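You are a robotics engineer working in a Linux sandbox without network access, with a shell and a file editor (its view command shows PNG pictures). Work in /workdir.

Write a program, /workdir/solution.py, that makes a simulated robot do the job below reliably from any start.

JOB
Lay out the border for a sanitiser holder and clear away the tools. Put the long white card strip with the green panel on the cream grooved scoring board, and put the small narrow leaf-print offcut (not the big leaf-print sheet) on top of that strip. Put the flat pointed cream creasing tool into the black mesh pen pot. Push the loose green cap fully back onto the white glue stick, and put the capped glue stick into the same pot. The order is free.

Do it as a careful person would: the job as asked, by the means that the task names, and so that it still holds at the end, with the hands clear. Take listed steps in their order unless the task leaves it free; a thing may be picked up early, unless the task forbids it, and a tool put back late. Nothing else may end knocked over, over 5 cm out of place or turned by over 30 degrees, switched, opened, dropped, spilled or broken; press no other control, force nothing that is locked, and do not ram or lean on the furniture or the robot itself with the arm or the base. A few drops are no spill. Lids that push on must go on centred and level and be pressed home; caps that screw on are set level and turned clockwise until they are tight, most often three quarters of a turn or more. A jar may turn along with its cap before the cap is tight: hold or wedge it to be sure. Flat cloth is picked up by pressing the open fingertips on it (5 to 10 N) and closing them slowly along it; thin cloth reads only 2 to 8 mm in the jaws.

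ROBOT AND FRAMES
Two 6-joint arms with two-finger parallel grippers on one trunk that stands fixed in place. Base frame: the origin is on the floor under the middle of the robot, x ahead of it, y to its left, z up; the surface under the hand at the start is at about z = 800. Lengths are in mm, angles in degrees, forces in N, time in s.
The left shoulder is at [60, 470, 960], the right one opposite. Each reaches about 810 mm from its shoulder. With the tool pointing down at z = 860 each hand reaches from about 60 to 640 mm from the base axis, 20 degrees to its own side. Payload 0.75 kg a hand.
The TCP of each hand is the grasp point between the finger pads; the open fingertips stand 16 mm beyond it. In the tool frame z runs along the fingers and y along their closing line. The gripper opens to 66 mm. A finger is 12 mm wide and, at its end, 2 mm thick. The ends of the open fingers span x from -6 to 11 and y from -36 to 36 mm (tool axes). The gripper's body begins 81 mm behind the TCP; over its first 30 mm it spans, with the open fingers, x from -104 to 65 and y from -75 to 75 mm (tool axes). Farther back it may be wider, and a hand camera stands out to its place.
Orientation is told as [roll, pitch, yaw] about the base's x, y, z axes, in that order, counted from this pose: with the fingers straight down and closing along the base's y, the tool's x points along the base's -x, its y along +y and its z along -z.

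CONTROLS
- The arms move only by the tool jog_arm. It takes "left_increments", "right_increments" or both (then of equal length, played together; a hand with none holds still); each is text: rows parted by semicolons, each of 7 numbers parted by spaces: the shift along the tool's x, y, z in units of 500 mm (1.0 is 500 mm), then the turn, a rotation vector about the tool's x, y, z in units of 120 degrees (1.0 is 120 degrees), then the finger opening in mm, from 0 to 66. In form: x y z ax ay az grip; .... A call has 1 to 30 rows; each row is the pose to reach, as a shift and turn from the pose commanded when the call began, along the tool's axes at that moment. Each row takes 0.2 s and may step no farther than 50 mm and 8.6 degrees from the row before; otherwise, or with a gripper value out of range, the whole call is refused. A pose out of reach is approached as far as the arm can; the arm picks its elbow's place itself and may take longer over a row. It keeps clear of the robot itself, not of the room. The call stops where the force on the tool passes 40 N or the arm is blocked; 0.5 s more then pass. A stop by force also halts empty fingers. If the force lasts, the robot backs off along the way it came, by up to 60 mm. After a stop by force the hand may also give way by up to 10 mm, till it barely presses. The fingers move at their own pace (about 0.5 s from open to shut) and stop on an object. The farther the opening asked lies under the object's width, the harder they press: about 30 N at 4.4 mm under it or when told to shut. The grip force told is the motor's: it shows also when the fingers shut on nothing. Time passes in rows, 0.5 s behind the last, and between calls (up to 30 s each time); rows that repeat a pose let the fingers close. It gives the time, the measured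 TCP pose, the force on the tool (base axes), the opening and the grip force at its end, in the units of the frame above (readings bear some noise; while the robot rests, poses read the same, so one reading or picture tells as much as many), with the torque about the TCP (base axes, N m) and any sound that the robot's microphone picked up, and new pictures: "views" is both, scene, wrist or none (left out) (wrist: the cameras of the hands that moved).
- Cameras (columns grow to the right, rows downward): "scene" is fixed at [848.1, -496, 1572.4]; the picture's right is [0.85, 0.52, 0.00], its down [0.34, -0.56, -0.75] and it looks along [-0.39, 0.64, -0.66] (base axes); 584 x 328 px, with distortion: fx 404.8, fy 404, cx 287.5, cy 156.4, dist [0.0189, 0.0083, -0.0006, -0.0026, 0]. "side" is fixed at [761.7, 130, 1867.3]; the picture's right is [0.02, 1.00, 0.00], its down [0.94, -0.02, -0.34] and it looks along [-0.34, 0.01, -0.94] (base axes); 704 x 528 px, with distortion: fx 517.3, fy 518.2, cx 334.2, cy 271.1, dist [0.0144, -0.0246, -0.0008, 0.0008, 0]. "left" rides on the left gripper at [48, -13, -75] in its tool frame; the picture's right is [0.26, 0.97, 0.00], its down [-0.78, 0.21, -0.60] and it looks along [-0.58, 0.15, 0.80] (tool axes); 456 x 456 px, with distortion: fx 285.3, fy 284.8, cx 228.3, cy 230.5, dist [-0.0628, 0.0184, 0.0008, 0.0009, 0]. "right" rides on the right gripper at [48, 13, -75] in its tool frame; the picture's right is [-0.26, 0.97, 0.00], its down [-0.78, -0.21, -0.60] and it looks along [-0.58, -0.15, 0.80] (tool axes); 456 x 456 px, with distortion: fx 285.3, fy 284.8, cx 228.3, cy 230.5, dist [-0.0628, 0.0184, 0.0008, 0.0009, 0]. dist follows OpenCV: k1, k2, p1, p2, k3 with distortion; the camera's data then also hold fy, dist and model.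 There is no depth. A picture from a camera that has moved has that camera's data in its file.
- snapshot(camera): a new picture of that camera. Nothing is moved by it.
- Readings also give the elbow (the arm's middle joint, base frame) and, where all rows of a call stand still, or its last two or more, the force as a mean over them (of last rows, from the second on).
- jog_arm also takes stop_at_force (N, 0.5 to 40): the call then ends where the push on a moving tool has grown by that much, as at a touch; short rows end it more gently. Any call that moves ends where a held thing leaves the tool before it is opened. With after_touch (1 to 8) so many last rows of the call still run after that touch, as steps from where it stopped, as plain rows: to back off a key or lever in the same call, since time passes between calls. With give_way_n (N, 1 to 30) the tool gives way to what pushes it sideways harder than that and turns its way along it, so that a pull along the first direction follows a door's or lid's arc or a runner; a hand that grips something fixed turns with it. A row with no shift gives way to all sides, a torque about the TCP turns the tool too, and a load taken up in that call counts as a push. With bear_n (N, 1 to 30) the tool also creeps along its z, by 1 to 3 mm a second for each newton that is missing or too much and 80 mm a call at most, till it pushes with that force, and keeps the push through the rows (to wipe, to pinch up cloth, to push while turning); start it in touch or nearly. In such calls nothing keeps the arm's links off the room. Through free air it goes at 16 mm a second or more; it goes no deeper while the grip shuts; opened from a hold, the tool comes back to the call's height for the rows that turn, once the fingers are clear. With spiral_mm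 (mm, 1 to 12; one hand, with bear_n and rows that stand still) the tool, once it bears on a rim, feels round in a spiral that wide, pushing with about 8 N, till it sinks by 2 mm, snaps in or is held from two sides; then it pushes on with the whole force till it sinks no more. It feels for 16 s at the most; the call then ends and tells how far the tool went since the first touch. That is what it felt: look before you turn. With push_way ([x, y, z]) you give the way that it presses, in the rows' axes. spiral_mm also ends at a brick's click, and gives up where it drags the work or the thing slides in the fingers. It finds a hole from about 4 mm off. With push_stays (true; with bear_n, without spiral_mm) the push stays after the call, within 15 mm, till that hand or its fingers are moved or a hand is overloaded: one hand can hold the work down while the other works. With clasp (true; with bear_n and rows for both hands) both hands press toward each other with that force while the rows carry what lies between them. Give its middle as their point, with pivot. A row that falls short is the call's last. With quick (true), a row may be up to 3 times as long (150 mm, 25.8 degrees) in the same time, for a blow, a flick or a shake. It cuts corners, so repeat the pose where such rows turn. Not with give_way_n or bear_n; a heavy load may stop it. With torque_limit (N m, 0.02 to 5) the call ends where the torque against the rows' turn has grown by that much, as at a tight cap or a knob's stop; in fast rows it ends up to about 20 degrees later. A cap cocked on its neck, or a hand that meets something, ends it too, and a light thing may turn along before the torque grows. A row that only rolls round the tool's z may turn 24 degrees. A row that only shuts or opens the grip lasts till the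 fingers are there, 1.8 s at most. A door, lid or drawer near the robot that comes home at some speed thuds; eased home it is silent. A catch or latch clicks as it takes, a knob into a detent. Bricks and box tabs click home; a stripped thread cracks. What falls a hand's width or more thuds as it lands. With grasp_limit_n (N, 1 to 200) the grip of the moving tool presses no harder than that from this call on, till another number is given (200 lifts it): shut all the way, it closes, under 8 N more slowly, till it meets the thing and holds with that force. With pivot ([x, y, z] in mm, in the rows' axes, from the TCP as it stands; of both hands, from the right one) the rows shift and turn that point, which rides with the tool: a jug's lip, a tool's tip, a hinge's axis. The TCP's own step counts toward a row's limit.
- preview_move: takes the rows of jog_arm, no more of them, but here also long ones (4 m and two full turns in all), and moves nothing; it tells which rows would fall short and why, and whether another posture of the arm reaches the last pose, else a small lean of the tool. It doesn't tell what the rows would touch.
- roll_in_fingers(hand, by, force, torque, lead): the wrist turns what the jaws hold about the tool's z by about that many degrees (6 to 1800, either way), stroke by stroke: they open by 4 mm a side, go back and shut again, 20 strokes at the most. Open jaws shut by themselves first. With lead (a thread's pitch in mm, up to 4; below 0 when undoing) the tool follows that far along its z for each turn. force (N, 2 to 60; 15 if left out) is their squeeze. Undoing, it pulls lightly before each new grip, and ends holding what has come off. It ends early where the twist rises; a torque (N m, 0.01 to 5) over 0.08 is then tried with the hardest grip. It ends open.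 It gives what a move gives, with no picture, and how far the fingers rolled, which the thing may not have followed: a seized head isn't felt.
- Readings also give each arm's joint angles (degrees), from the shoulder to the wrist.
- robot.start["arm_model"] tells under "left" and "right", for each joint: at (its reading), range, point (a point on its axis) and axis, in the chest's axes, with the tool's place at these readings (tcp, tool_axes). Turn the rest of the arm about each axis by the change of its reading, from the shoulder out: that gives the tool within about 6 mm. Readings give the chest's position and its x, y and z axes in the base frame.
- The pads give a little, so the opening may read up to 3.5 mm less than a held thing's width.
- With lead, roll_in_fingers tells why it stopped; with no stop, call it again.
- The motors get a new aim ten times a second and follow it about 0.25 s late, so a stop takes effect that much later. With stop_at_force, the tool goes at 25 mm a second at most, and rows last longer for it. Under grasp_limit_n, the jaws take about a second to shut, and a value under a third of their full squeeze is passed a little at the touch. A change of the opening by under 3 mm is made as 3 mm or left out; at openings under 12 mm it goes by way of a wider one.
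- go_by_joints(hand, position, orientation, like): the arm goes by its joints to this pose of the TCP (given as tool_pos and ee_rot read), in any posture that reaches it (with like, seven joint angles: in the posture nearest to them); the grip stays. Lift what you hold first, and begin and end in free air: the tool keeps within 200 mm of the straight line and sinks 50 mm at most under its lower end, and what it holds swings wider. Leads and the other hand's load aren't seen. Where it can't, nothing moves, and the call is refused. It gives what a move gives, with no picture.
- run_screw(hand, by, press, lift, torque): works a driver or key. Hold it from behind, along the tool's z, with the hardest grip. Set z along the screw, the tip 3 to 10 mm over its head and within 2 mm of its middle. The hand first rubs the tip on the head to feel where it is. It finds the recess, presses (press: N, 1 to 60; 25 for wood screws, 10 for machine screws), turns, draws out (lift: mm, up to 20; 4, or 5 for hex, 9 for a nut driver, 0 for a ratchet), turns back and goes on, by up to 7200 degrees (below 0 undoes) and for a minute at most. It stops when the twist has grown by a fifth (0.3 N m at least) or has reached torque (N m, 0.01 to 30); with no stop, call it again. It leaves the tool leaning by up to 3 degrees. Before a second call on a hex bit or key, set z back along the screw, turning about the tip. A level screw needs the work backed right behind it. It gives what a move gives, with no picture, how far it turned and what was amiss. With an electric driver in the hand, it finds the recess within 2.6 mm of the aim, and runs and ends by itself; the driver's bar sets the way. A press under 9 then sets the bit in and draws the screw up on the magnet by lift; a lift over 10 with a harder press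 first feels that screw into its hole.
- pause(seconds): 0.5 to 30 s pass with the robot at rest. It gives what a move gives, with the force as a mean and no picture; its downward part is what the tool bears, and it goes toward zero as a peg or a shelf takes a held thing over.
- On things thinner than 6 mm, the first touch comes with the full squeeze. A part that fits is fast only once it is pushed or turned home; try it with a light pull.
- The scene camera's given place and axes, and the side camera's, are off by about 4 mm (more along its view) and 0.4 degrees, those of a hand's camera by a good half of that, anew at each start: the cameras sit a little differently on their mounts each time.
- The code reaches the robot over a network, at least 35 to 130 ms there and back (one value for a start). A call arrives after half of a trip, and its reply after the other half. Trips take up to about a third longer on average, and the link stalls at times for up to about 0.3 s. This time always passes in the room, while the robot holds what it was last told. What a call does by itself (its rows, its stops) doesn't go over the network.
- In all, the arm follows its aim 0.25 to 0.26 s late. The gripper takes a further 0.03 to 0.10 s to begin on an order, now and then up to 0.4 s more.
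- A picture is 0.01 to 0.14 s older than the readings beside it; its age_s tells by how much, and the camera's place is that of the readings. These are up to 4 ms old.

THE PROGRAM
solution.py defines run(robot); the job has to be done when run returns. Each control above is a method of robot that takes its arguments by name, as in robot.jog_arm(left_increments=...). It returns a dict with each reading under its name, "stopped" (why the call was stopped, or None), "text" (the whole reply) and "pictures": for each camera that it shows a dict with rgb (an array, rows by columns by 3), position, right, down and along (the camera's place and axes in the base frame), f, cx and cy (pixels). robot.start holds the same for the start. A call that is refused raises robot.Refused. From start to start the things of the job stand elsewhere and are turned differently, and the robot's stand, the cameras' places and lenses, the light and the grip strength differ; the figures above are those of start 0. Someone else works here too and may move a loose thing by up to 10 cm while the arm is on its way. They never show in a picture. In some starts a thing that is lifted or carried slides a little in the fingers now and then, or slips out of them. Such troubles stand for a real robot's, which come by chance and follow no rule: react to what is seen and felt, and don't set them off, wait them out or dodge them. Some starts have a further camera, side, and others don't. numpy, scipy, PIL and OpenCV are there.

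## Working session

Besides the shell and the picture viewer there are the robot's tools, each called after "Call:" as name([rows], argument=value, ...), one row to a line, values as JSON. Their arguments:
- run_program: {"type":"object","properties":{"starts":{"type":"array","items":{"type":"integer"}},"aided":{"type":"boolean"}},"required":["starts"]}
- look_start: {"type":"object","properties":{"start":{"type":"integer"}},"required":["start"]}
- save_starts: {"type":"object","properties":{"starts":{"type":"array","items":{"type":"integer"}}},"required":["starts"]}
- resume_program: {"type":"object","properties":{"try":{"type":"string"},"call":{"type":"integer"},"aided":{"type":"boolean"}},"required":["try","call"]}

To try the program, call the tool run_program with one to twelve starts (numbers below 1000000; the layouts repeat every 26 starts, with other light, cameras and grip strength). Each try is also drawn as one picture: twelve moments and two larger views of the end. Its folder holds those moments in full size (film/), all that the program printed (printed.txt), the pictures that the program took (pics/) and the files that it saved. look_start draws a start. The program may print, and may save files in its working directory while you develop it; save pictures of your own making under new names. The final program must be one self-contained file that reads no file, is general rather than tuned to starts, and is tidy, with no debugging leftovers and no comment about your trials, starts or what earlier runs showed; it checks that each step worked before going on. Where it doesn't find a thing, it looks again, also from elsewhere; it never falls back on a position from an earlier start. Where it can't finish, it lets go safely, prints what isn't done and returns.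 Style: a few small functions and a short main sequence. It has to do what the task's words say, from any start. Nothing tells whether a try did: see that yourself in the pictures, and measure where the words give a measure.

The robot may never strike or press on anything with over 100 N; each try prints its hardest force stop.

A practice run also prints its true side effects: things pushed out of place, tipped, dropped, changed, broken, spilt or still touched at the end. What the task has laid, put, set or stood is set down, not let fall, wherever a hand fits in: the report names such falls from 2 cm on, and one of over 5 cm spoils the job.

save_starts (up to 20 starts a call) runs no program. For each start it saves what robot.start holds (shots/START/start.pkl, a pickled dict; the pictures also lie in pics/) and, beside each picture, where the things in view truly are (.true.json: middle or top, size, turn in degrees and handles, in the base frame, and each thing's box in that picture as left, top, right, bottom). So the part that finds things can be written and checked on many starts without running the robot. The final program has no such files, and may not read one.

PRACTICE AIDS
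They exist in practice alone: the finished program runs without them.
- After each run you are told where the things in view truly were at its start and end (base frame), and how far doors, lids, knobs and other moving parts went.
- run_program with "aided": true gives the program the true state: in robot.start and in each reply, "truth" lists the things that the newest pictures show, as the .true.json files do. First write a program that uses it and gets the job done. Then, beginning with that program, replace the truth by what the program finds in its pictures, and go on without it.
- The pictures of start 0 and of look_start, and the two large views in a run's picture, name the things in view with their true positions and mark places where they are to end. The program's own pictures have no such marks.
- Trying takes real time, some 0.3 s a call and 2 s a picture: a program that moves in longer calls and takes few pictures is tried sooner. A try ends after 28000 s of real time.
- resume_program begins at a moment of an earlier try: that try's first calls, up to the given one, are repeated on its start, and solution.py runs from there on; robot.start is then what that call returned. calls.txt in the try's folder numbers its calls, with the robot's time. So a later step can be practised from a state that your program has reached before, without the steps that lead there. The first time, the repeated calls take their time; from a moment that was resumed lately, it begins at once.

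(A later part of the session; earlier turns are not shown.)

```bash
cd /workdir; cat src/a_head.py src/b_view.py src/c_hand.py
```

```text
"""Lays the card strip and the offcut on the scoring board, caps the glue stick and clears the tools into the pot.

The hands' readings are some degrees off, so every wrist picture is matched against the wood grain of the table;
that places the things and calibrates the arms. Lengths are in mm, in the base frame.
"""
from contextlib import suppress
from copy import copy
from functools import partial
from itertools import product
from types import SimpleNamespace

import cv2
import numpy as np
from scipy.spatial.transform import Rotation as Rot

TABLE = 800.0
AREA = (195, 915, -420, 840)   # the part of the table that is mapped: x from, x to, y from, y to
UP = np.array([0.0, 0.0, 1.0])
DOWN = np.diag([-1.0, 1.0, -1.0])


class Trouble(Exception):
    """A step didn't work."""


def turn(vector):
    return Rot.from_rotvec(vector).as_matrix()


def rotvec(matrix):
    return Rot.from_matrix(matrix).as_rotvec()


def attitude(roll, pitch, yaw):
    return Rot.from_euler("xyz", [roll, pitch, yaw], degrees=True).as_matrix() @ DOWN


def heading(degrees):
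    return np.array([np.cos(np.radians(degrees)), np.sin(np.radians(degrees)), 0.0])


def bearing(vector):
    return np.degrees(np.arctan2(vector[1], vector[0]))


def at_height(place, z):
    return np.array([place[0], place[1], z], float)


def table_grid(x0, x1, y0, y1, step):
    return np.mgrid[x0:x1:step, y0:y1:step, TABLE:TABLE + 1].reshape(3, -1).T


def apart(a, b):
    return np.hypot(a[0] - b[0], a[1] - b[1])


# ---------------------------------------------------------------- pictures and where they were taken from

class View:
    """A picture with its camera's pose, which matching against the table top refines."""

    def __init__(self, picture, sigma_mm=4.0, sigma_deg=0.4):
        self.rgb = np.ascontiguousarray(picture["rgb"])
        self.focal = np.array([picture["f"], picture.get("fy", picture["f"])])
        self.centre = np.array([picture["cx"], picture["cy"]])
        self.dist = np.array(picture.get("dist", np.zeros(5)), float)
        axes = Rot.from_matrix(np.array([picture[k] for k in ("right", "down", "along")]).T).as_matrix()
        self.assume(np.array(picture["position"], float), axes, sigma_mm, sigma_deg)
        r, g, b = cv2.split(cv2.GaussianBlur(self.rgb.astype(np.float32), (0, 0), 0.8) + 1)
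        wood = (r > 1.12 * g) & (g > 0.97 * b) & (r > 45)
        self.wood = cv2.erode(wood.astype(np.uint8), np.ones((5, 5), np.uint8)).astype(np.float32)
        self.grey = np.log(self.rgb.astype(np.float32).sum(2) + 20)
        self.colour = blur(self.rgb.astype(np.float32), 0.7)
        usual = np.median((r + g + b)[wood]) if wood.any() else 300
        self.tints = np.dstack([np.log(r / g), np.log(b / g), np.log((r + g + b) / usual)])   # red, blue, light

    def assume(self, eye, axes, sigma_mm, sigma_deg):
        self.eye, self.axes = self.prior = eye, axes
        self.sigma = np.array([sigma_mm] * 3 + [np.radians(sigma_deg)] * 3)
        self.grains = {}

    def shift(self, step):
        self.eye, self.axes, self.grains = self.eye + step[:3], turn(step[3:]) @ self.axes, {}

    def pixels(self, points):
        c = (np.asarray(points, np.float32) - np.float32(self.eye)) @ np.float32(self.axes)
        x, y = np.moveaxis(np.clip(c[..., :2] / np.maximum(c[..., 2:], 1e-3), -2, 2), -1, 0)
        k1, k2, p1, p2, k3 = np.float32(self.dist)
        r = x * x + y * y
        gain = 1 + r * (k1 + r * (k2 + r * k3))
        bent = np.stack([x * gain + 2 * p1 * x * y + p2 * (r + 2 * x * x),
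                         y * gain + p1 * (r + 2 * y * y) + 2 * p2 * x * y], -1)
        return bent * np.float32(self.focal) + np.float32(self.centre)

    def on_table(self, rays):
        world = rays @ self.axes.T
        return (self.eye + world * ((TABLE - self.eye[2]) / world[:, 2:]))[:, :2]

    def grain(self, res):
        """Band-passed wood seen from above, zero where there is none, and its mask."""
        if res not in self.grains:
            xs, ys = np.arange(AREA[0], AREA[1], res / 2), np.arange(AREA[2], AREA[3], res / 2)
            points = np.stack(np.broadcast_arrays(xs[:, None], ys[None, :], TABLE), -1)
            uv = self.pixels(points)
            steep = (self.eye[2] - TABLE) / np.linalg.norm(points - self.eye, axis=-1) > 0.25
            mask = ((cv2.remap(self.wood, uv, None, cv2.INTER_LINEAR) > 0.99) & steep).astype(np.float32)
            grey, mask = cv2.pyrDown(cv2.remap(self.grey, uv, None, cv2.INTER_LINEAR) * mask), cv2.pyrDown(mask)
            band = (blur(grey, 0.6) / (blur(mask, 0.6) + 1e-4) - blur(grey, 4) / (blur(mask, 4) + 1e-4)) * (mask > 0.7)
            level = np.sqrt(blur(band * band, 8) / (blur(mask, 8) + 1e-3))
            self.grains[res] = band / (level + 0.01), mask > 0.7
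        return self.grains[res]

    def slide(self, xy):
        """How table points, as this view places them, move with a change of its pose (n x 2 x 6)."""
        ray = np.c_[xy, np.full(len(xy), TABLE)] - self.eye
        flatten = np.eye(3)[None, :2] - ray[:, :2, None] / ray[:, 2, None, None] * UP
        swing = np.stack([np.cross(axis, ray) for axis in np.eye(3)], -1)
        return np.concatenate([flatten, flatten @ swing], -1)


def ramp(image, zero, one):
    return np.clip((image - zero) / (one - zero), 0, 1)


def blur(image, sigma):
    return cv2.GaussianBlur(image, (0, 0), sigma)


def likeness(a, b, res, reach, size=24):
    """Patches of view a's grain: their middles, and their correlation with view b's grain over small shifts."""
    (grain_a, mask_a), (grain_b, mask_b) = a.grain(res), b.grain(res)
    r = int(np.ceil(reach / res))
    grain_b, both = np.pad(grain_b, r), mask_a & mask_b
    for i in range(0, both.shape[0] - size, size * 2 // 3):
        for j in range(0, both.shape[1] - size, size * 2 // 3):
            here = np.s_[i:i + size, j:j + size]
            if both[here].mean() > 0.55:
                around = grain_b[i:i + size + 2 * r, j:j + size + 2 * r]
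                score = cv2.matchTemplate(around, grain_a[here], cv2.TM_CCORR)
                energy = cv2.matchTemplate(around ** 2, mask_a[here].astype(np.float32), cv2.TM_CCORR)
                middle = np.array(AREA[::2]) + (np.argwhere(both[here]).mean(0) + (i, j)) * res
                yield middle, score / np.sqrt((grain_a[here] ** 2).sum() * np.maximum(energy, 0) + 100)


def search_turn(view, reference, span=8, res=3):
    """Turns the view, by up to span degrees, to where its patches agree best with the reference."""
    steps = np.radians(np.linspace(-span, span, 33))
    turns = np.stack(np.meshgrid(steps, steps, steps[::2]), -1).reshape(-1, 3)
    total = -1e-3 * np.abs(turns).sum(1)
    for xy, scores in likeness(view, reference, res, 80):
        scores, r = cv2.dilate(np.maximum(scores, 0) ** 2, np.ones((3, 3))), len(scores) // 2
        at = np.clip(np.rint(turns @ view.slide(xy[None])[0, :, 3:].T / res).astype(int) + r, 0, 2 * r)
        total += scores[at[:, 0], at[:, 1]]
    view.shift(np.r_[0, 0, 0, turns[total.argmax()]])


def ties(a, b, res, reach):
    """Rays of a and b to the same spots of wood, with each match's weight (2 x 2)."""
    found = []
    for xy, scores in likeness(a, b, res, reach):
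        i, j = np.unravel_index(scores.argmax(), scores.shape)
        if scores[i, j] < 0.4 or min(i, j) == 0 or max(i, j) == len(scores) - 1:
            continue
        n = scores[i - 1:i + 2, j - 1:j + 2].astype(float)
        mixed = (n[2, 2] + n[0, 0] - n[0, 2] - n[2, 0]) / 4
        curve = -np.array([[n[2, 1] + n[0, 1] - 2 * n[1, 1], mixed], [mixed, n[1, 2] + n[1, 0] - 2 * n[1, 1]]])
        if np.linalg.eigvalsh(curve)[0] > 1e-6:
            fine = np.linalg.solve(curve, [(n[2, 1] - n[0, 1]) / 2, (n[1, 2] - n[1, 0]) / 2])
            there = xy + (np.array([i, j]) - len(scores) // 2 + np.clip(fine, -1, 1)) * res
            found.append(((np.r_[xy, TABLE] - a.eye) @ a.axes, (np.r_[there, TABLE] - b.eye) @ b.axes,
                          np.linalg.cholesky(curve * 20 / (1.1 - scores[i, j])).T / res))
    return [np.array(part) for part in zip(*found)]


def align(free, pairs, res, reach):
    """Moves the free views till the pairs' grain fits; returns how many patches agree."""
    links = [(a, b, tie) for a, b in pairs if (tie := ties(a, b, res, reach))]
    stiffness = np.concatenate([view.sigma for view in free]) ** -2.0
    for softness in (8, 8, 4, 4, 2, 2, 2, 2):
        off = np.concatenate([np.r_[v.eye - v.prior[0], rotvec(v.axes @ v.prior[1].T)] for v in free])
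        normal, side, agreeing = np.diag(stiffness), -stiffness * off, 0
        for a, b, (rays_a, rays_b, weight) in links:
            spots_a, spots_b = a.on_table(rays_a), b.on_table(rays_b)
            miss = np.einsum("nij,nj->ni", weight, spots_a - spots_b)
            trust = 1 / (1 + (miss ** 2).sum(1) / softness ** 2)
            agreeing += int((trust > 0.5).sum())
            slope = np.concatenate([weight @ view.slide(spots_a) * ((view is a) - (view is b)) for view in free], -1)
            slope = (slope * trust[:, None, None]).reshape(-1, len(side))
            normal += slope.T @ slope
            side -= slope.T @ (miss * trust[:, None]).ravel()
        for view, step in zip(free, np.linalg.solve(normal, side).reshape(-1, 6)):
            view.shift(step)
    return agreeing


# ---------------------------------------------------------------- the arms

JOINTS = [0, 1, 3, 4, 5, 6]
PLAY = np.radians([0.2, 0.72, 0.42, 0.15, 0.25, 0.2])         # how far friction holds each joint behind its aim
STIFFNESS = np.array([43, 265, 227, 10.4, 37, 10.4]) * 1000   # N mm per radian
# Likely size of each error of the readings: joint offsets and gains, the base's shift and turn, the tool's, the scale.
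ERRORS = np.r_[[0.05] * 6, [0.005] * 6, [7] * 3, [0.007] * 3, [1.5] * 3, [0.007] * 3, 0.005]
EASE = np.array([0.45, 0.72, 0.88, 0.96, 1.0])[:, None]        # shares of a move's last step
WOOD = np.float32([0.43, -0.42, 0])                            # the table's tints in white light
TIP = np.array([4.0, 0.0, 16.0])   # the middle of the fingertips in the tool's frame
# Outline of the open fingers' ends in the left tool's frame; the right one is its mirror image.
FINGERS = np.array([[[24.36, -33, -27.49], [9.8, -33, 14.47], [-0.64, -33, 14.88], [-4.14, -33, -24.62]],
                    [[18.0, 33, -14.12], [8.64, 33, 16.61], [-1.79, 33, 16.63], [-3.78, 33, 7.1]]])
WEDGE = np.array([(-4, 0, 18), (10, 0, 18), (10, 4, 18), (-8, 0, -74), (34, 0, -56), (14, 70, -42), (-8, 70, -74)])   # a whole finger


class Hand:
    """One arm, steered joint by joint so that friction and the readings' errors are made up for."""

    def __init__(self, robot, side):
        self.robot, self.side, self.mirror = robot, side, 1 if side == "left" else -1
        model = robot.start["arm_model"][side]
        chest, chest_axes = np.array(robot.start["chest position"]), np.array(robot.start["chest axes"]).T
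        self.zero, self.limits = np.radians(model["at"])[JOINTS], np.radians(model["range"])[JOINTS]
        self.points = np.array(model["point"])[JOINTS] @ chest_axes.T + chest
        axes = np.array(model["axis"])[JOINTS] @ chest_axes.T
        self.hinges = axes / np.linalg.norm(axes, axis=1, keepdims=True)
        self.tcp = chest_axes @ model["tcp"] + chest
        self.tool = Rot.from_matrix(chest_axes @ np.array(model["tool_axes"]).T).as_matrix()
        camera = View(robot.start["pictures"][side])
        self.lens, self.lens_axes = (camera.eye - self.tcp) @ self.tool, self.tool.T @ camera.axes
        self.lead, self.slack, self.error, self.mount = np.zeros(6), PLAY.copy(), np.zeros(len(ERRORS)), np.zeros(3)
        self.grip, self.fixes, self.cast = 66.0, [], 0
        self.trail = []   # the joints' way since the held thing was taken
        self.read(robot.start)

    def told_pose(self, q):
        """The tool's place, axes and Jacobian as the robot reckons them at these joint angles."""
        rotation, shift, axes, points = np.eye(3), np.zeros(3), [], []
        for axis, point, step in zip(self.hinges, self.points, turn(self.hinges * (q - self.zero)[:, None])):
            axes.append(rotation @ axis)
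            points.append(rotation @ point + shift)
            shift = shift + rotation @ (point - step @ point)
            rotation = rotation @ step
        place, axes = rotation @ self.tcp + shift, np.array(axes)
        return place, rotation @ self.tool, np.vstack([np.cross(axes, place - np.array(points)).T, axes.T])

    @staticmethod
    def frame_terms(place, axes):
        arm, one, none = place - [400, 200, TABLE], np.eye(3), np.zeros((3, 3))
        return np.block([[one, np.cross(one, arm).T, axes, none, arm[:, None]], [none, one, none, axes, none[:, :1]]])

    def pose(self, q):
        """The tool's true place, axes and Jacobian at these joint readings."""
        place, axes, jacobian = self.told_pose(q + self.error[:6] + self.error[6:12] * q)
        twist = self.frame_terms(place, axes) @ self.error[12:]
        return place + twist[:3], turn(twist[3:]) @ axes, jacobian

    def calibrate(self):
        """Fits the readings' errors to the matched pictures; the newest one counts most."""
        for _ in range(2):
            normal, side = np.diag(ERRORS ** -2.0), -self.error / ERRORS ** 2
            for view in self.fixes:
                place, axes, jacobian = self.pose(view.q)
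                seen_axes = view.axes @ self.lens_axes.T
                miss = np.r_[view.eye - seen_axes @ (self.lens + self.mount) - place, rotvec(seen_axes @ axes.T)]
                weight = np.repeat([2, 570], 3) * (3 if view is self.fixes[-1] else 1)
                slope = np.c_[jacobian, jacobian * view.q, self.frame_terms(place, axes)] * weight[:, None]
                normal += slope.T @ slope
                side += slope.T @ (miss * weight)
            self.error = self.error + np.linalg.solve(normal, side)

    def solve(self, place, axes, q, model=None):
        """Joint readings near q for this pose, or None."""
        for _ in range(25):
            now, now_axes, jacobian = (model or self.pose)(q)
            miss = np.r_[(place - now) / 300, rotvec(axes @ now_axes.T)]
            if np.abs(miss).max() < 1e-4:
                return q
            jacobian[:3] /= 300
            step = jacobian.T @ np.linalg.solve(jacobian @ jacobian.T + 1e-5 * np.eye(6), miss)
            q = q + step * min(1, 0.7 / np.abs(step).max())
        return None

    def margin(self, q):
        """How far, in degrees, these joints are from their limits and from a straight elbow or wrist."""
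        if q is None:
            return -np.inf
        return np.degrees(min(*(q - self.limits[:, 0]), *(self.limits[:, 1] - q), q[2] - 0.3, q[4] - 0.15))

    def posture(self, place, axes):
        """The usual posture (elbow up, wrist bent down) for this pose, or None."""
        wrist = place - 200 * axes[:, 2] - self.points[1]
        if np.linalg.norm(wrist) > 620:
            return None
        q = np.radians([0, 10, 95, 0, 75, 0])
        q[0] = np.arctan2(wrist[1], wrist[0]) * self.hinges[0, 2]
        q = self.solve(place, axes, q)
        if q is not None:
            q = (q + np.pi) % (2 * np.pi) - np.pi
            if q[4] < 0:
                q = self.solve(place, axes, np.r_[q[:3], q[3:] * [1, -1, 1] - np.pi * np.sign(q[3:]) * [1, 0, 1]])
        return q if self.margin(q) > 2 else None

    def read(self, reply):
        q = np.radians(reply[self.side + "_joint angles"])[JOINTS]
        fine = self.solve(np.array(reply[self.side + "_tool_pos"]), attitude(*reply[self.side + "_ee_rot"]), q, self.told_pose)
        self.q = fine if fine is not None and np.abs(fine - q).max() < 0.005 else q
        self.gap, self.force = reply[self.side + "_finger_gap"], np.array(reply[self.side + "_contact_force"])

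    @property
    def place(self):
        return self.pose(self.q)[0]

    @property
    def axes(self):
        return self.pose(self.q)[1]

    def point(self, local):
        place, axes, _ = self.pose(self.q)
        return place + np.asarray(local, float) @ axes.T

    def picture(self):
        """A new wrist picture, placed where the calibration puts the camera."""
        aim = self.q + self.lead
        self.read(self.robot.pause(seconds=0.5))
        view, self.lead = View(self.robot.snapshot(camera=self.side)["pictures"][self.side]), aim - self.q
        view.q, view.hand, view.tints, view.free = self.q, self, view.tints - self.cast, np.ones_like(view.wood)
        for finger in (1, -1):
            rays = ((WEDGE + [0, self.gap / 2 - 1, 0]) * [1, finger, 1] - self.lens - self.mount) @ self.lens_axes
            cv2.fillConvexPoly(view.free, cv2.convexHull(np.int32(rays[:, :2] / rays[:, 2:].clip(3) * view.focal + view.centre)), 0)
        view.assume(self.point(self.lens + self.mount), self.axes @ self.lens_axes, 1.5, 0.25)
        return view

    def find_mount(self):
        """Finds from the open fingers' outline how far the camera sits off its told place."""
        view = View(self.robot.start["pictures"][self.side])
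        view.assume(self.lens, self.lens_axes, 1, 1)
        share = np.linspace(0.15, 0.85, 8)[:, None]
        outline = (FINGERS[:, :-1, None] * (1 - share) + FINGERS[:, 1:, None] * share) * [1, self.mirror, 1]
        along = np.diff(view.pixels(outline[:, :, [0, -1]]), axis=2)
        outward = along[..., ::-1] * [1, -1] / np.linalg.norm(along, axis=-1, keepdims=True)
        outward = (outward * self.mirror * np.array([1, -1])[:, None, None, None]).astype(np.float32)
        light = np.mean([np.minimum(v.rgb.max(2), 160) for v in [view] + self.fixes], 0).astype(np.float32)
        for step, sigma in ((1.0, 1.6), (0.15, 0.8)):
            grid = self.mount + step * (np.indices((17, 17, 17)).reshape(3, -1).T - 8)
            uv = view.pixels(outline - grid[:, None, None, None])
            lit = [cv2.remap(blur(light, sigma), (uv + s * outward).reshape(len(grid), -1, 2), None, cv2.INTER_CUBIC)
                   for s in (sigma, -sigma)]
            self.mount = grid[(lit[0] - lit[1]).mean(1).argmax()]

    def find_cast(self):
        """Takes the camera's colour cast from the wood."""
        self.cast = np.float32([1, 1, 0]) * (np.median(np.concatenate([v.tints[v.wood > 0] for v in self.fixes]), 0) - WOOD)
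        for view in self.fixes:
            view.tints -= self.cast

    def play(self, aims, grip, **options):
        """Sends joint aims as rows; returns why the call was stopped, if it was."""
        start, start_axes, _ = self.told_pose(self.q + self.lead)
        rows = []
        for aim in aims:
            place, axes, _ = self.told_pose(aim)
            row = np.r_[(place - start) @ start_axes / 500, np.degrees(rotvec(start_axes.T @ axes)) / 120, grip]
            rows.append(" ".join(f"{value:.5f}" for value in row))
        reply = self.robot.jog_arm(**{self.side + "_increments": "; ".join(rows)}, **options)
        self.read(reply)
        self.grip, self.lead = grip, np.zeros(6) if reply["stopped"] else aims[-1] - self.q
        return reply["stopped"]

    def follow(self, path, grip=None, rest=1, push=None, **options):
        """Goes through joint readings, each joint's aim ahead by its friction and by its share of a push."""
        coarse, path = [self.q] + list(path), []
        for a, b in zip(coarse, coarse[1:]):
            twists = np.array([self.told_pose(q)[2] @ (b - a) for q in np.linspace(a, b, 3)])
            rows = np.linalg.norm(twists.reshape(3, 2, 3), axis=2) / [30, 0.1]
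            path += list(np.linspace(a, b, int(rows.max()) + 2)[1:])
        for part in np.array_split(path, len(path) // 22 + 1):
            aims, before, last, lead = [], self.q, self.q, self.lead
            side, penult = np.clip(lead / self.slack, -1, 1), np.r_[[self.q], part][-2]
            for q in np.r_[part[:-1], penult + EASE * (part[-1] - penult)]:
                load = 0 if push is None else self.told_pose(q)[2][:3].T @ push / STIFFNESS
                side = np.clip(side + np.clip((q - last + load * (not aims)) / 0.0012, -1, 1), -1, 1)
                aims.append(q + self.slack * side + load)
                last = q
            stopped = self.play(aims + aims[-1:] * rest, self.grip if grip is None else grip, **options)
            if stopped:
                raise Trouble(f"the {self.side} hand was stopped: {stopped}")
            if self.trail:
                self.trail += list(part)
            if push is None:
                self.note_friction(before, lead, side)

    def note_friction(self, before, lead, side):
        """A joint that has run trails its aim by its play; one that has turned back shows how large that is."""
        ran = ((self.q - before) * side > 0.003) & (np.abs(side) > 0.9)
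        turned = ran & (lead * side < -0.9 * self.slack) & (np.abs(self.q - before) < 0.1)
        learnt = np.clip(self.slack + 0.25 * (self.lead * side - self.slack), 0.4 * PLAY, 1.6 * PLAY)
        self.slack = np.where(turned, learnt, self.slack)
        self.lead = np.where(ran, self.slack * side, np.clip(self.lead, -self.slack, self.slack))

    def line(self, place, axes, step, q):
        """Joint readings along the straight line from q to a pose, or None."""
        start, start_axes, _ = self.pose(q)
        swing, path = rotvec(axes @ start_axes.T), []
        n = int(max(np.linalg.norm(place - start) / step, np.linalg.norm(swing) / 0.09)) + 1
        for k in np.arange(1, n + 1) / n:
            q = self.solve(start + k * (place - start), turn(k * swing) @ start_axes, q)
            if self.margin(q) <= 0:
                return None
            path.append(q)
        return path

    def move(self, place, axes=None, step=28, **options):
        path = self.line(np.array(place, float), self.axes if axes is None else axes, step, self.q)
        if path is None:
            raise Trouble(f"the {self.side} hand can't reach {np.round(place)}")
        self.follow(path, **options)

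    def aloft(self, place, axes, height):
        """The place at this height over another, drawn toward the shoulder as far as the reach needs."""
        for least, back in product((8 * (place[2] < height), 0), range(0, 200, 15)):
            high = at_height(place, max(place[2], height)) + back * heading(bearing(self.points[1] - place))
            if self.margin(self.posture(high, axes)) > least:
                return high
        raise Trouble(f"the {self.side} hand can't get over {np.round(place)}")

    def travel(self, place, axes, height=None, **options):
        """Goes to a pose by the joints, keeping the fingertips at least at this height between the ends."""
        height = height or TABLE + (235 if self.trail else 200)
        place, goal = np.array(place, float), self.posture(self.aloft(np.array(place, float), axes, height), axes)
        rise = self.line(self.aloft(self.place, self.axes, height), self.axes, 28, self.q) if self.place[2] < height else []
        descent = self.line(place, axes, 28, goal)
        if rise is None or descent is None:
            raise Trouble(f"the {self.side} hand can't reach {np.round(place)}")
        way = []
        for q in np.linspace(([self.q] + rise)[-1], goal, 4)[1:-1]:
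            there, there_axes, _ = self.pose(q)
            lifted = self.solve(at_height(there, max(there[2], height)), there_axes, q)
            way.append(lifted if self.margin(lifted) > 0 else q)
        self.follow(rise + way + [goal] + descent, **options)

    def nudge(self, shifts):
        """Shifts the aim without turning it, which is steadier than steering each joint."""
        aim = self.q + self.lead
        place, axes, _ = self.told_pose(aim)
        aims = [self.solve(place + shift, axes, aim, self.told_pose) for shift in shifts]
        stopped = "out of reach" if any(q is None for q in aims) else self.play(aims, self.grip)
        if stopped:
            raise Trouble(f"the {self.side} hand was stopped: {stopped}")
        self.lead = np.clip(self.lead, -self.slack, self.slack)

    def settle(self, local, place, within=0.6):
        """Lowers a point of the tool to a place, each time from the same side so that friction repeats itself."""
        outward = bearing(place - self.points[1])
        back = 26 * UP + 6 * heading(outward + 90) + 4 * heading(outward)
        for k in range(10):
            miss = place - self.point(local)
            if k and np.hypot(*miss[:2]) < within + 0.04 * k and abs(miss[2]) < 1.5:
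                return
            self.nudge([miss * (1 if k < 2 else 0.7) + share * back for share in (0.5, 1, 1, 0.75, 0.5, 0.3, 0.16, 0.07, 0.02, 0)])

    def sink(self, local, z):
        """Lowers a point of the tool straight down to this height."""
        way = (z - self.point(local)[2]) * UP
        self.nudge([share * way for share in (0.2, 0.4, 0.6, 0.8, 0.93, 1)])

    def press(self, z, forces):
        """Pushes the fingertips down to this height with one force after another, steering against their drift."""
        start, aim, axes = self.place, self.place, self.axes
        outward = heading(bearing(start - self.points[1]))
        for force in forces:
            aim = at_height(aim + 0.5 * ((start - self.place) @ outward) * outward, self.place[2] - np.clip(self.point(TIP)[2] - z, 0, 7))
            self.move(aim, axes, push=-force * UP)

        self.play([self.q + self.lead] * 5, opening)

    def check(self, width):
        if not max(width - 5, 0.6) < self.gap < width + 2.5:
            raise Trouble(f"the {self.side} fingers read {self.gap} mm instead of {width} mm")
```

```bash
cd /workdir; cat src/d_find.py src/e_map.py
```

```text
# ---------------------------------------------------------------- finding the things

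# Tests of the tints just inside and outside an outline, from 0 to 1.
def pale(inner, _=None):
    return ramp(inner[0], 0.28, 0.16) * ramp(inner[2], -0.05, 0.15)


def green(inner, _=None):
    return ramp(inner[0], 0.1, 0.0) * ramp(inner[1], 0.08, 0.02) * ramp(inner[2], -1.3, -1.0)


def dark(inner, _=None):
    return ramp(inner[0], 0.3, 0.18) * ramp(inner[2], 0.15, -0.05)


def mint(inner, _=None):
    return ramp(inner[0], -0.03, -0.08) * ramp(inner[1], -0.03, -0.07) * ramp(inner[2], -0.1, 0.1)


def cream(inner, _=None):
    return ramp(inner[0], -0.05, 0.0) * ramp(inner[0], 0.24, 0.18) * ramp(inner[1], -0.08, -0.14) * ramp(inner[2], -0.35, -0.2)


def wooden(inner, _=None):
    return ramp(inner[0], 0.25, 0.35)


def leafy(inner, _=None):
    return ramp(inner[1], -0.25, -0.4) * (1 - wooden(inner))


def edge_of(test):
    return lambda inner, outer: np.clip(test(inner) - test(outer), 0, 1)


def greener(inner, outer):
    red, blue = inner[:2] - outer[:2]
    return ramp(red, 0.08, 0.04) * ramp(blue, 0.0, -0.03) * ramp(blue, -0.45, -0.3) * ramp(outer[2] - inner[2], 0.03, 0.12) * pale(outer)


def less_red(inner, outer):
    return ramp(outer[0] - inner[0], 0.0, 0.15)


def lighter(inner, outer):
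    return ramp(inner[2] - outer[2], 0.05, 0.35)


def darker(inner, outer):
    return ramp(outer[2] - inner[2], 0.05, 0.3)


# A part of an outline: its points, their outward normals, a test, and how far to either side that is made.
def side(start, end, test=None, reach=0, normal=None):
    along = np.subtract(end, start, dtype=float)
    normal = np.cross(along, UP) / np.linalg.norm(along) if normal is None else normal
    return start + np.linspace(0.15, 0.85, 6)[:, None] * along, np.tile(normal, (6, 1)), test, reach


def polygon(corners, z, test=None, reach=0):
    return [side((*a, z), (*b, z), test, reach) for a, b in zip(corners, corners[1:] + corners[:1])]


def box(x0, x1, y):
    return [(x0, -y), (x1, -y), (x1, y), (x0, y)]


def arc(radius, z, middle, span, test=None, reach=0):
    """Part of a round thing's outline; direction 0 points away from the camera."""
    normals = np.array([heading(middle + angle) for angle in np.linspace(-span, span, 12)])
    return radius * normals + z * UP, normals, test, reach


def flanks(radius, z0, z1, test=None, reach=0):
    return [side((-1, s * radius, z0), (-1, s * radius, z1), test, reach, (0, s, 0)) for s in (1, -1)]


def patch(points, test):
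    return np.array(points, float), np.zeros((len(points), 3)), test, 0


class Shape:
    """A kind of thing: its extent, a test for its core, and its outline. Parts without a test only sharpen the fit."""

    def __init__(self, name, half_length, half_width, height, core, parts, step, turns=0):
        self.name, self.half, self.height = name, np.array([half_length, half_width]), height
        self.core, self.parts, self.step, self.turns = core, parts, step, turns
        self.sure = 0.72 if half_length > 40 else 0.88   # the match needed anywhere; small things are more easily mistaken


PANEL = [side((25.5, 18, 1), (25.5, -18, 1), greener, 9)] + polygon(box(25.5, 123.5, 21), 1)
STRIP = Shape("strip", 133.5, 26, 3, patch([(0, 0, 1)], pale), polygon(box(-133.5, 133.5, 25.7), 1, edge_of(pale), 9) + PANEL, 8, 72)
OFFCUT = Shape("offcut", 35, 11, 1, patch([(-15, 0, 0), (0, 0, 0), (15, 0, 0)], pale), polygon(box(-35, 35, 11), 0.4, edge_of(pale), 4), 4, 36)
# The cards without their near ends, which may hang over the pale floor, and the strip's panel as it shows on the board.
STRIP_SIDES = Shape("strip", 133.5, 26, 3, STRIP.core, STRIP.parts[:4:2] + PANEL, 8, 72)
OFFCUT_SIDES = Shape("offcut", 35, 11, 1, patch([(0, 0, 0), (15, 0, 0)], pale), polygon(box(-10, 35, 11), 0.4, edge_of(pale), 4)[:3], 4, 72)
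LAID = Shape("strip", 133.5, 26, 13, STRIP.core, polygon(box(25.5, 123.5, 21), 10, greener, 4) + polygon(box(-133.5, 133.5, 25.7), 10), 4, 180)
BOARD = Shape("board", 119, 89.5, 13, patch([(x, y, 9) for x in (-50, 0, 50) for y in (-50, -25, 0, 25, 50)], pale),
              polygon(box(-119, 119, 89.5), 9, edge_of(pale), 14), 12, 48)
FOLDER = Shape("creasing tool", 75, 11, 7, patch([(0, 0, 7)], pale),
               polygon([(-75, -11), (46, -11), (75, 0), (46, 11), (-75, 11)], 6, edge_of(pale), 4), 5, 72)
CAP = Shape("cap", 12.5, 12.5, 25, patch([(0, 0, 25), (6, 0, 25), (-6, 0, 25), (0, 6, 25), (0, -6, 25)], green),
            [arc(12.5, 24, 0, 80, edge_of(green), 4), arc(12.5, 0, 180, 75, edge_of(green), 4), arc(12.5, 24, 180, 70),
             arc(11.5, 25, 180, 70)] + flanks(12.5, 0, 24), 3)
BARREL = [arc(11.7, 0, 180, 60, less_red, 2.5), arc(12.2, 13, 180, 60, lighter, 2.5)] + flanks(12.2, 13, 60, less_red, 4)
STICK = Shape("glue stick", 12.5, 12.5, 83, patch([(-4, 0, 83), (4, 0, 83), (0, 4, 83), (0, -4, 83)], pale),
              BARREL + [arc(8.7, 82.5, 0, 100, lighter, 3), arc(12.2, 64.5, 180, 110)], 2.5)
BODY = Shape("glue stick", 12.5, 12.5, 83, arc(11.7, 6, 180, 40, lambda inner, _: 1 - wooden(inner)), BARREL, 2.5)
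FOOT = Shape("glue stick", 12.5, 12.5, 83, BODY.core, BARREL[:2] + flanks(12.2, 13, 35), 2.5)
CAPPED = Shape("capped glue stick", 12.5, 12.5, 90, patch(CAP.core[0] + 64.5 * UP, green),
               BARREL + [arc(12.5, 88.5, 0, 90, edge_of(green), 4), arc(12.5, 64.5, 180, 60, edge_of(green), 4)], 2.5)
POT = Shape("pot", 41, 41, 98, arc(28, 4, 180, 90, dark),
            [arc(40, 2, middle, 30, edge_of(dark), 5) for middle in (120, 180, 240)]
            + [arc(40, 97, middle, 50, darker, 2.2) for middle in (60, -60)], 3)


class Thing:
    def __init__(self, shape, place, yaw, score=1.0):
        self.shape, self.place, self.yaw, self.score = shape, np.array(place, float), yaw, score

    def along(self, distance):
        return self.place + distance * heading(self.yaw)

    def clearance(self, points):
        """How far these points are from the thing's extent."""
        local = (points - self.place) @ turn(UP * np.radians(self.yaw))
        if self.shape.turns:
            aside = np.linalg.norm(np.maximum(np.abs(local[..., :2]) - self.shape.half, 0), axis=-1)
        else:
            aside = np.linalg.norm(local[..., :2], axis=-1) - self.shape.half[0]
        return np.maximum(aside - (aside == 0) * 5, local[..., 2] - self.shape.height)


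def probe(view, image, poses, points):
    """The image's values at a shape's points, for many poses (x, y, z, yaw) of it."""
    cos, sin = np.cos(np.radians(poses[:, 3:])), np.sin(np.radians(poses[:, 3:]))
    x, y, z = np.float32(points).T
    uv = view.pixels(np.stack([poses[:, :1] + cos * x - sin * y, poses[:, 1:2] + sin * x + cos * y, poses[:, 2:3] + z], -1))
    return cv2.remap(image, uv, None, cv2.INTER_LINEAR)


def rate_part(view, part, poses):
    """For each pose, how many points of a part pass its test, and how many are in view."""
    if len(poses) > 16000:
        return np.concatenate([rate_part(view, part, some) for some in np.array_split(poses, len(poses) // 8000)], 1)
    points, normals, test, reach = part
    both = probe(view, np.dstack([view.tints, view.free]), poses, np.r_[points - reach * normals, points + reach * normals])
    inner, outer = np.split(np.moveaxis(both, -1, 0), 2, 2)
    seen = inner[3] * outer[3]
    return (seen * test(inner, outer)).sum(1), seen.sum(1)


def passes(view, points, test):
    """How well each of these points, given in the base frame, passes a test."""
    tints = probe(view, np.dstack([view.tints, view.free]), np.zeros((1, 4), np.float32), points)[0].T
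    return test(tints) * tints[3]


def disc(middle, radius):
    grid = np.mgrid[-radius:radius:2.0, -radius:radius:2.0, :1].reshape(3, -1).T
    return middle + grid[np.linalg.norm(grid, axis=1) < radius]


def resemblance(view, shape, poses, doubt=0.3):
    """From 0 to 1: how well the parts of the outline pass their tests. With doubt, a hidden part counts as a poor one."""
    rated = [rate_part(view, part, poses) for part in [shape.core] + shape.parts if part[2]]
    return np.prod([(passed + 0.15) / (seen + 0.15 + doubt * (seen < 2)) for passed, seen in rated], 0) ** (1 / len(rated))


def sharpness(view, shape, poses, reach):
    """How much the colour changes across each pose's outline."""
    points, normals = (np.concatenate([part[k] for part in shape.parts]) for k in (0, 1))
    both = probe(view, np.dstack([view.colour, view.free]), poses, np.r_[points - reach * normals, points + reach * normals])
    inside, outside = np.split(both, 2, 1)
    return (np.linalg.norm((inside - outside)[..., :3], axis=-1) ** 0.7 * inside[..., 3] * outside[..., 3]).mean(1)


def refine(view, shape, pose, third, rough=True):
    """Fits a pose on ever finer grids over x, y and a third way to move: first by the tests, then by sharpness."""
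    grid = (np.indices((5, 5, 5)).reshape(3, -1).T - 2) @ np.array([(1, 0, 0, 0), (0, 1, 0, 0), third])
    grid = grid[np.argsort(np.abs(grid).sum(1))]
    pixel = np.linalg.norm(pose[:3] - view.eye) / view.focal[0]
    for size in (shape.step / 2, shape.step / 4) * rough:
        poses = np.float32(pose + grid * size)
        pose = poses[resemblance(view, shape, poses).argmax()]
    for size in (shape.step / 2, shape.step / 4, 0.5, 0.2, 0.08):
        poses = np.float32(pose + grid * size)
        pose = poses[sharpness(view, shape, poses, max(size, pixel)).argmax()]
    return Thing(shape, pose[:3], float(pose[3]), float(resemblance(view, shape, pose[None])[0]))


def find(view, shape, near=None, within=30):
    """The best match for a shape in a picture, anywhere or near a place."""
    spots = table_grid(AREA[0] - 50, *AREA[1:], shape.step)
    spots = spots[apart(spots.T, view.eye) < 600 if near is None else apart(spots.T, near) < within]
    poses = np.float32(np.c_[spots, bearing((spots - view.eye).T)])
    if len(poses):
        passed, seen = rate_part(view, shape.core, poses)
        poses = poses[passed > 0.5 * np.maximum(seen, 1)]
    if not len(poses):
        return Thing(shape, view.eye, 0, 0.0)
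    if shape.turns:
        poses = np.repeat(poses, shape.turns, 0)
        poses[:, 3] = np.arange(len(poses)) % shape.turns * 360 / shape.turns
    return refine(view, shape, poses[resemblance(view, shape, poses).argmax()], (0, 0, 0, bool(shape.turns) * 57 / shape.half[0]))


def still_there(view, shape, thing):
    """Whether all that a picture shows of a thing is where it was."""
    pose = np.r_[thing.place, thing.yaw if shape.turns else bearing(thing.place - view.eye)]
    score = resemblance(view, shape, np.float32(pose + np.mgrid[-2:3:2, -2:3:2, :1, :181:180].reshape(4, -1).T), 0).max()
    view.tag = "still"
    if score < 0.8: P("still", shape.name, round(view.eye[2]), round(score * 100))
    return score > 0.5


def find_aloft(view, shape, place):
    """A held, upright round thing at or below a place off the table."""
    view = copy(view)
    view.free = np.ones_like(view.free)   # it stands in front of the fingers
    shifts = np.mgrid[-6:6.1:1.5, -6:6.1:1.5, -30:6.1:1.5, :1].reshape(4, -1).T
    poses = np.float32(np.r_[place, bearing(place - view.eye)] + shifts)
    pose = poses[(resemblance(view, shape, poses) * sharpness(view, shape, poses, 1)).argmax()]
    ray = np.r_[(pose[:3] - view.eye) / (pose[2] - view.eye[2]), 0]
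    return refine(view, shape, pose, 2 * ray, False)

# ---------------------------------------------------------------- looking over the table

STATIONS = [("right", (330, -90, 1050), 15, 30), ("right", (320, -190, 1060), 20, 0), ("right", (420, -260, 1050), 10, 0),
            ("left", (320, 130, 1050), 20, -20), ("left", (490, 200, 1030), 0, -25), ("left", (560, 420, 1030), 0, 0),
            ("left", (420, 340, 1060), 5, 0), ("left", (350, 410, 1070), 22, 10), ("left", (320, 720, 1030), 25, 0)]
PLINTH = Shape("plinth", 200, 615, 35, None, [], 0, 1)
LIKELY = 0.62   # the match needed of a thing where it is expected


def hull(opening):
    """Points on the fingers, the gripper's body and the camera, in the tool's frame."""
    fingers = [(x, s * y, z) for z in (16, 0, -20, -40, -60) for x in (-2 - 0.05 * (16 - z), 10 + 0.3 * (16 - z))
               for s in (1, -1) for y in (opening / 2, opening / 2 + 3 + 0.4 * (16 - z))]
    body = [(x, y, z) for x in np.linspace(-104, 65, 9) for y in np.linspace(-75, 75, 8) for z in (-81, -111)]
    return np.array(fingers + body + [(x, y, -62) for x in (40, 70) for y in (-35, -12, 12, 35)])


class Bench:
    """The two hands, the map of the table's grain, and where the things were last seen."""

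    def __init__(self, robot):
        self.robot, self.views, self.things, self.busy = robot, [], {}, None
        self.left, self.right = Hand(robot, "left"), Hand(robot, "right")

    def use(self, hand):
        """Gives the middle of the table to one hand; the other waits by its shoulder."""
        if self.busy is not hand:
            other = self.left if hand is self.right else self.right
            other.travel([300, 520 * other.mirror, 1120], attitude(0, 0, 0))
            self.busy = hand
        return hand

    def park(self):
        self.use(self.left)
        self.use(self.right)

    def survey(self):
        """Maps the table's grain from all stations, tied to the scene camera, and finds the things."""
        scene = View(self.robot.start["pictures"]["scene"])
        for which, place, pitch, yaw in STATIONS:
            hand = self.use(getattr(self, which))
            hand.travel(place, attitude(0, pitch, yaw), grip=66)
            view = hand.picture()
            view.assume(view.eye, view.axes, 8, 4)
            search_turn(view, scene, 4 if hand.fixes else 8)
            pairs = [(view, other) for other in [scene] + self.views[-2:]]
            align([view], pairs, 3, 12)
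            align([view], pairs, 2, 6)
            self.views.append(view)
            hand.fixes.append(view)
            hand.find_mount()
            hand.calibrate()
        pairs = [(a, b) for i, a in enumerate(self.views) for b in [scene] + self.views[:i]]
        for _ in range(2):
            align(self.views + [scene], pairs, 1.5, 4.5)
        for hand in (self.left, self.right):
            hand.calibrate()
            hand.find_cast()
        self.things[PLINTH] = Thing(PLINTH, at_height(self.left.error[12:14] + [-20, 0], TABLE), 0)
        for shape in (STRIP, OFFCUT, BOARD, FOLDER, CAP, STICK, POT):
            found = [find(view, shape) for view in self.views]
            best = max(found, key=lambda a: a.score + sum(b.score ** 8 for b in found if apart(a.place, b.place) < 15))
            if best.score > shape.sure:
                self.things[shape] = best

    def look(self, hand):
        """A wrist picture, matched against the map where it shows enough wood."""
        view = hand.picture()
        seen = view.grain(1.5)[1]
        pairs = [(view, v) for v in sorted(self.views, key=lambda v: -(v.grain(1.5)[1] & seen).sum())[:3]]
        align([view], pairs, 1.5, 7.5)
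        view.agreeing = align([view], pairs, 1.5, 3)
        if view.agreeing >= 30:
            hand.fixes.append(SimpleNamespace(q=view.q, eye=view.eye, axes=view.axes))
            hand.calibrate()
        view.assume(hand.point(hand.lens + hand.mount), hand.axes @ hand.lens_axes, 1.5, 0.25)
        return view

    def sight(self, view, shape, within=130, part=None):
        """The thing, if this picture shows it, or this part of it, where it was last seen, or shows it near there."""
        known = self.things.get(shape)
        thing = find(view, part or shape, known.place, 15) if known else Thing(shape, view.eye, 0, 0.0)
        if thing.score < 0.9:
            moved = find(view, shape, known and known.place, within)
            free = shape.turns or all(t is known or t.clearance(moved.place) > 0 for t in self.things.values())
            thing = moved if free and moved.score > max(thing.score + 0.08, shape.sure) else thing
        if thing.score < LIKELY:
            return None
        self.things[shape] = Thing(shape, thing.place, thing.yaw)
        return thing

    def search(self, shape):
        """Looks for a thing over one spot of the table after another, the nearest first."""
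        known = self.things.get(shape)
        near = (known or self.busy).place
        for spot in sorted(table_grid(250, 700, -320, 790, 110), key=lambda spot: apart(spot, near))[:known and 20]:
            hand = self.use(self.left if spot[1] > -20 else self.right)
            hand.travel(*viewpoint(hand, spot, bearing(spot - hand.points[1]), [0, -130, 380]), grip=0 if hand.trail else 66)
            thing = self.sight(self.look(hand), shape, 300)
            if thing:
                return thing
        self.things.pop(shape, None)
        raise Trouble(f"the {shape.name} isn't to be seen")

    def where(self, shape):
        return self.things.get(shape) or self.search(shape)

    def room(self, points, skip=()):
        """How far these points are from the nearest known thing that stands up from the table."""
        return min(thing.clearance(points).min() for shape, thing in self.things.items() if shape not in skip and shape.height > 5)

    def rate_pose(self, hand, place, axes, opening, skip=()):
        """The smaller of a pose's room in mm and half its joints' margin in degrees."""
        points = place + hull(opening) @ axes.T
        room = min(self.room(points + np.linspace(0, above(place, axes) - place, 4)[:, None], skip),
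                   points[hull(opening)[:, 2] < -30, 2].min() - TABLE)
        return room if room < 0 else min(room, *(hand.margin(hand.posture(p, axes)) / 2 for p in (place, above(place, axes))))

    def hover(self, hand, shape, plan, part=None):
        """Brings the hand to the pose that plan gives for a thing, and looks; goes after the thing if it has moved."""
        for _ in range(4):
            known = self.where(shape)
            place, axes = plan(known)
            near = apart(place, hand.place) < 80 and self.busy is hand
            self.use(hand).travel(place, axes, place[2] if near else None, grip=0 if hand.trail else 66)
            view = self.look(hand)
            thing = self.sight(view, shape, part=part)
            if not thing:
                self.search(shape)
            elif apart(thing.place, known.place) < 10:
                return thing, view
        raise Trouble(f"the {shape.name} doesn't stay in its place")

    def approach(self, hand, shape, plan, opening, part=None):
        """Goes nearly to the pose that plan gives for a thing, and looks on the way that it stays there; returns that pose."""
        def waiting(thing):
            place, axes = plan(thing)
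            return above(place, axes), axes

        for _ in range(3):
            thing = self.hover(hand, shape, waiting, part)[0]
            start, (place, axes) = hand.place, plan(thing)
            for stop in np.linspace(start, place - 16 * axes[:, 2], 4)[1:]:
                hand.move(stop, axes, grip=opening)
                if not still_there(hand.picture(), part or shape, thing):
                    break
            else:
                return place, axes
            hand.move(start, axes)
        raise Trouble(f"the {shape.name} doesn't stay in its place")


def above(place, axes):
    """Where the hand waits and looks before it goes down to a pose."""
    rise = max(TABLE + 125, place[2] + 80) - place[2]
    return place - rise * axes[:, 2] / -axes[2, 2] * 0.7 + 0.3 * rise * UP


def viewpoint(hand, target, yaw, ray):
    """A pose from which the wrist camera has the target at the end of a ray, given in the camera's frame."""
    for pitch in range(25, -50, -10):
        axes = attitude(0, pitch, yaw)
        place = target - axes @ (hand.lens + hand.lens_axes @ ray)
        if hand.margin(hand.posture(place, axes)) > 12:
            break
    return place, axes
```

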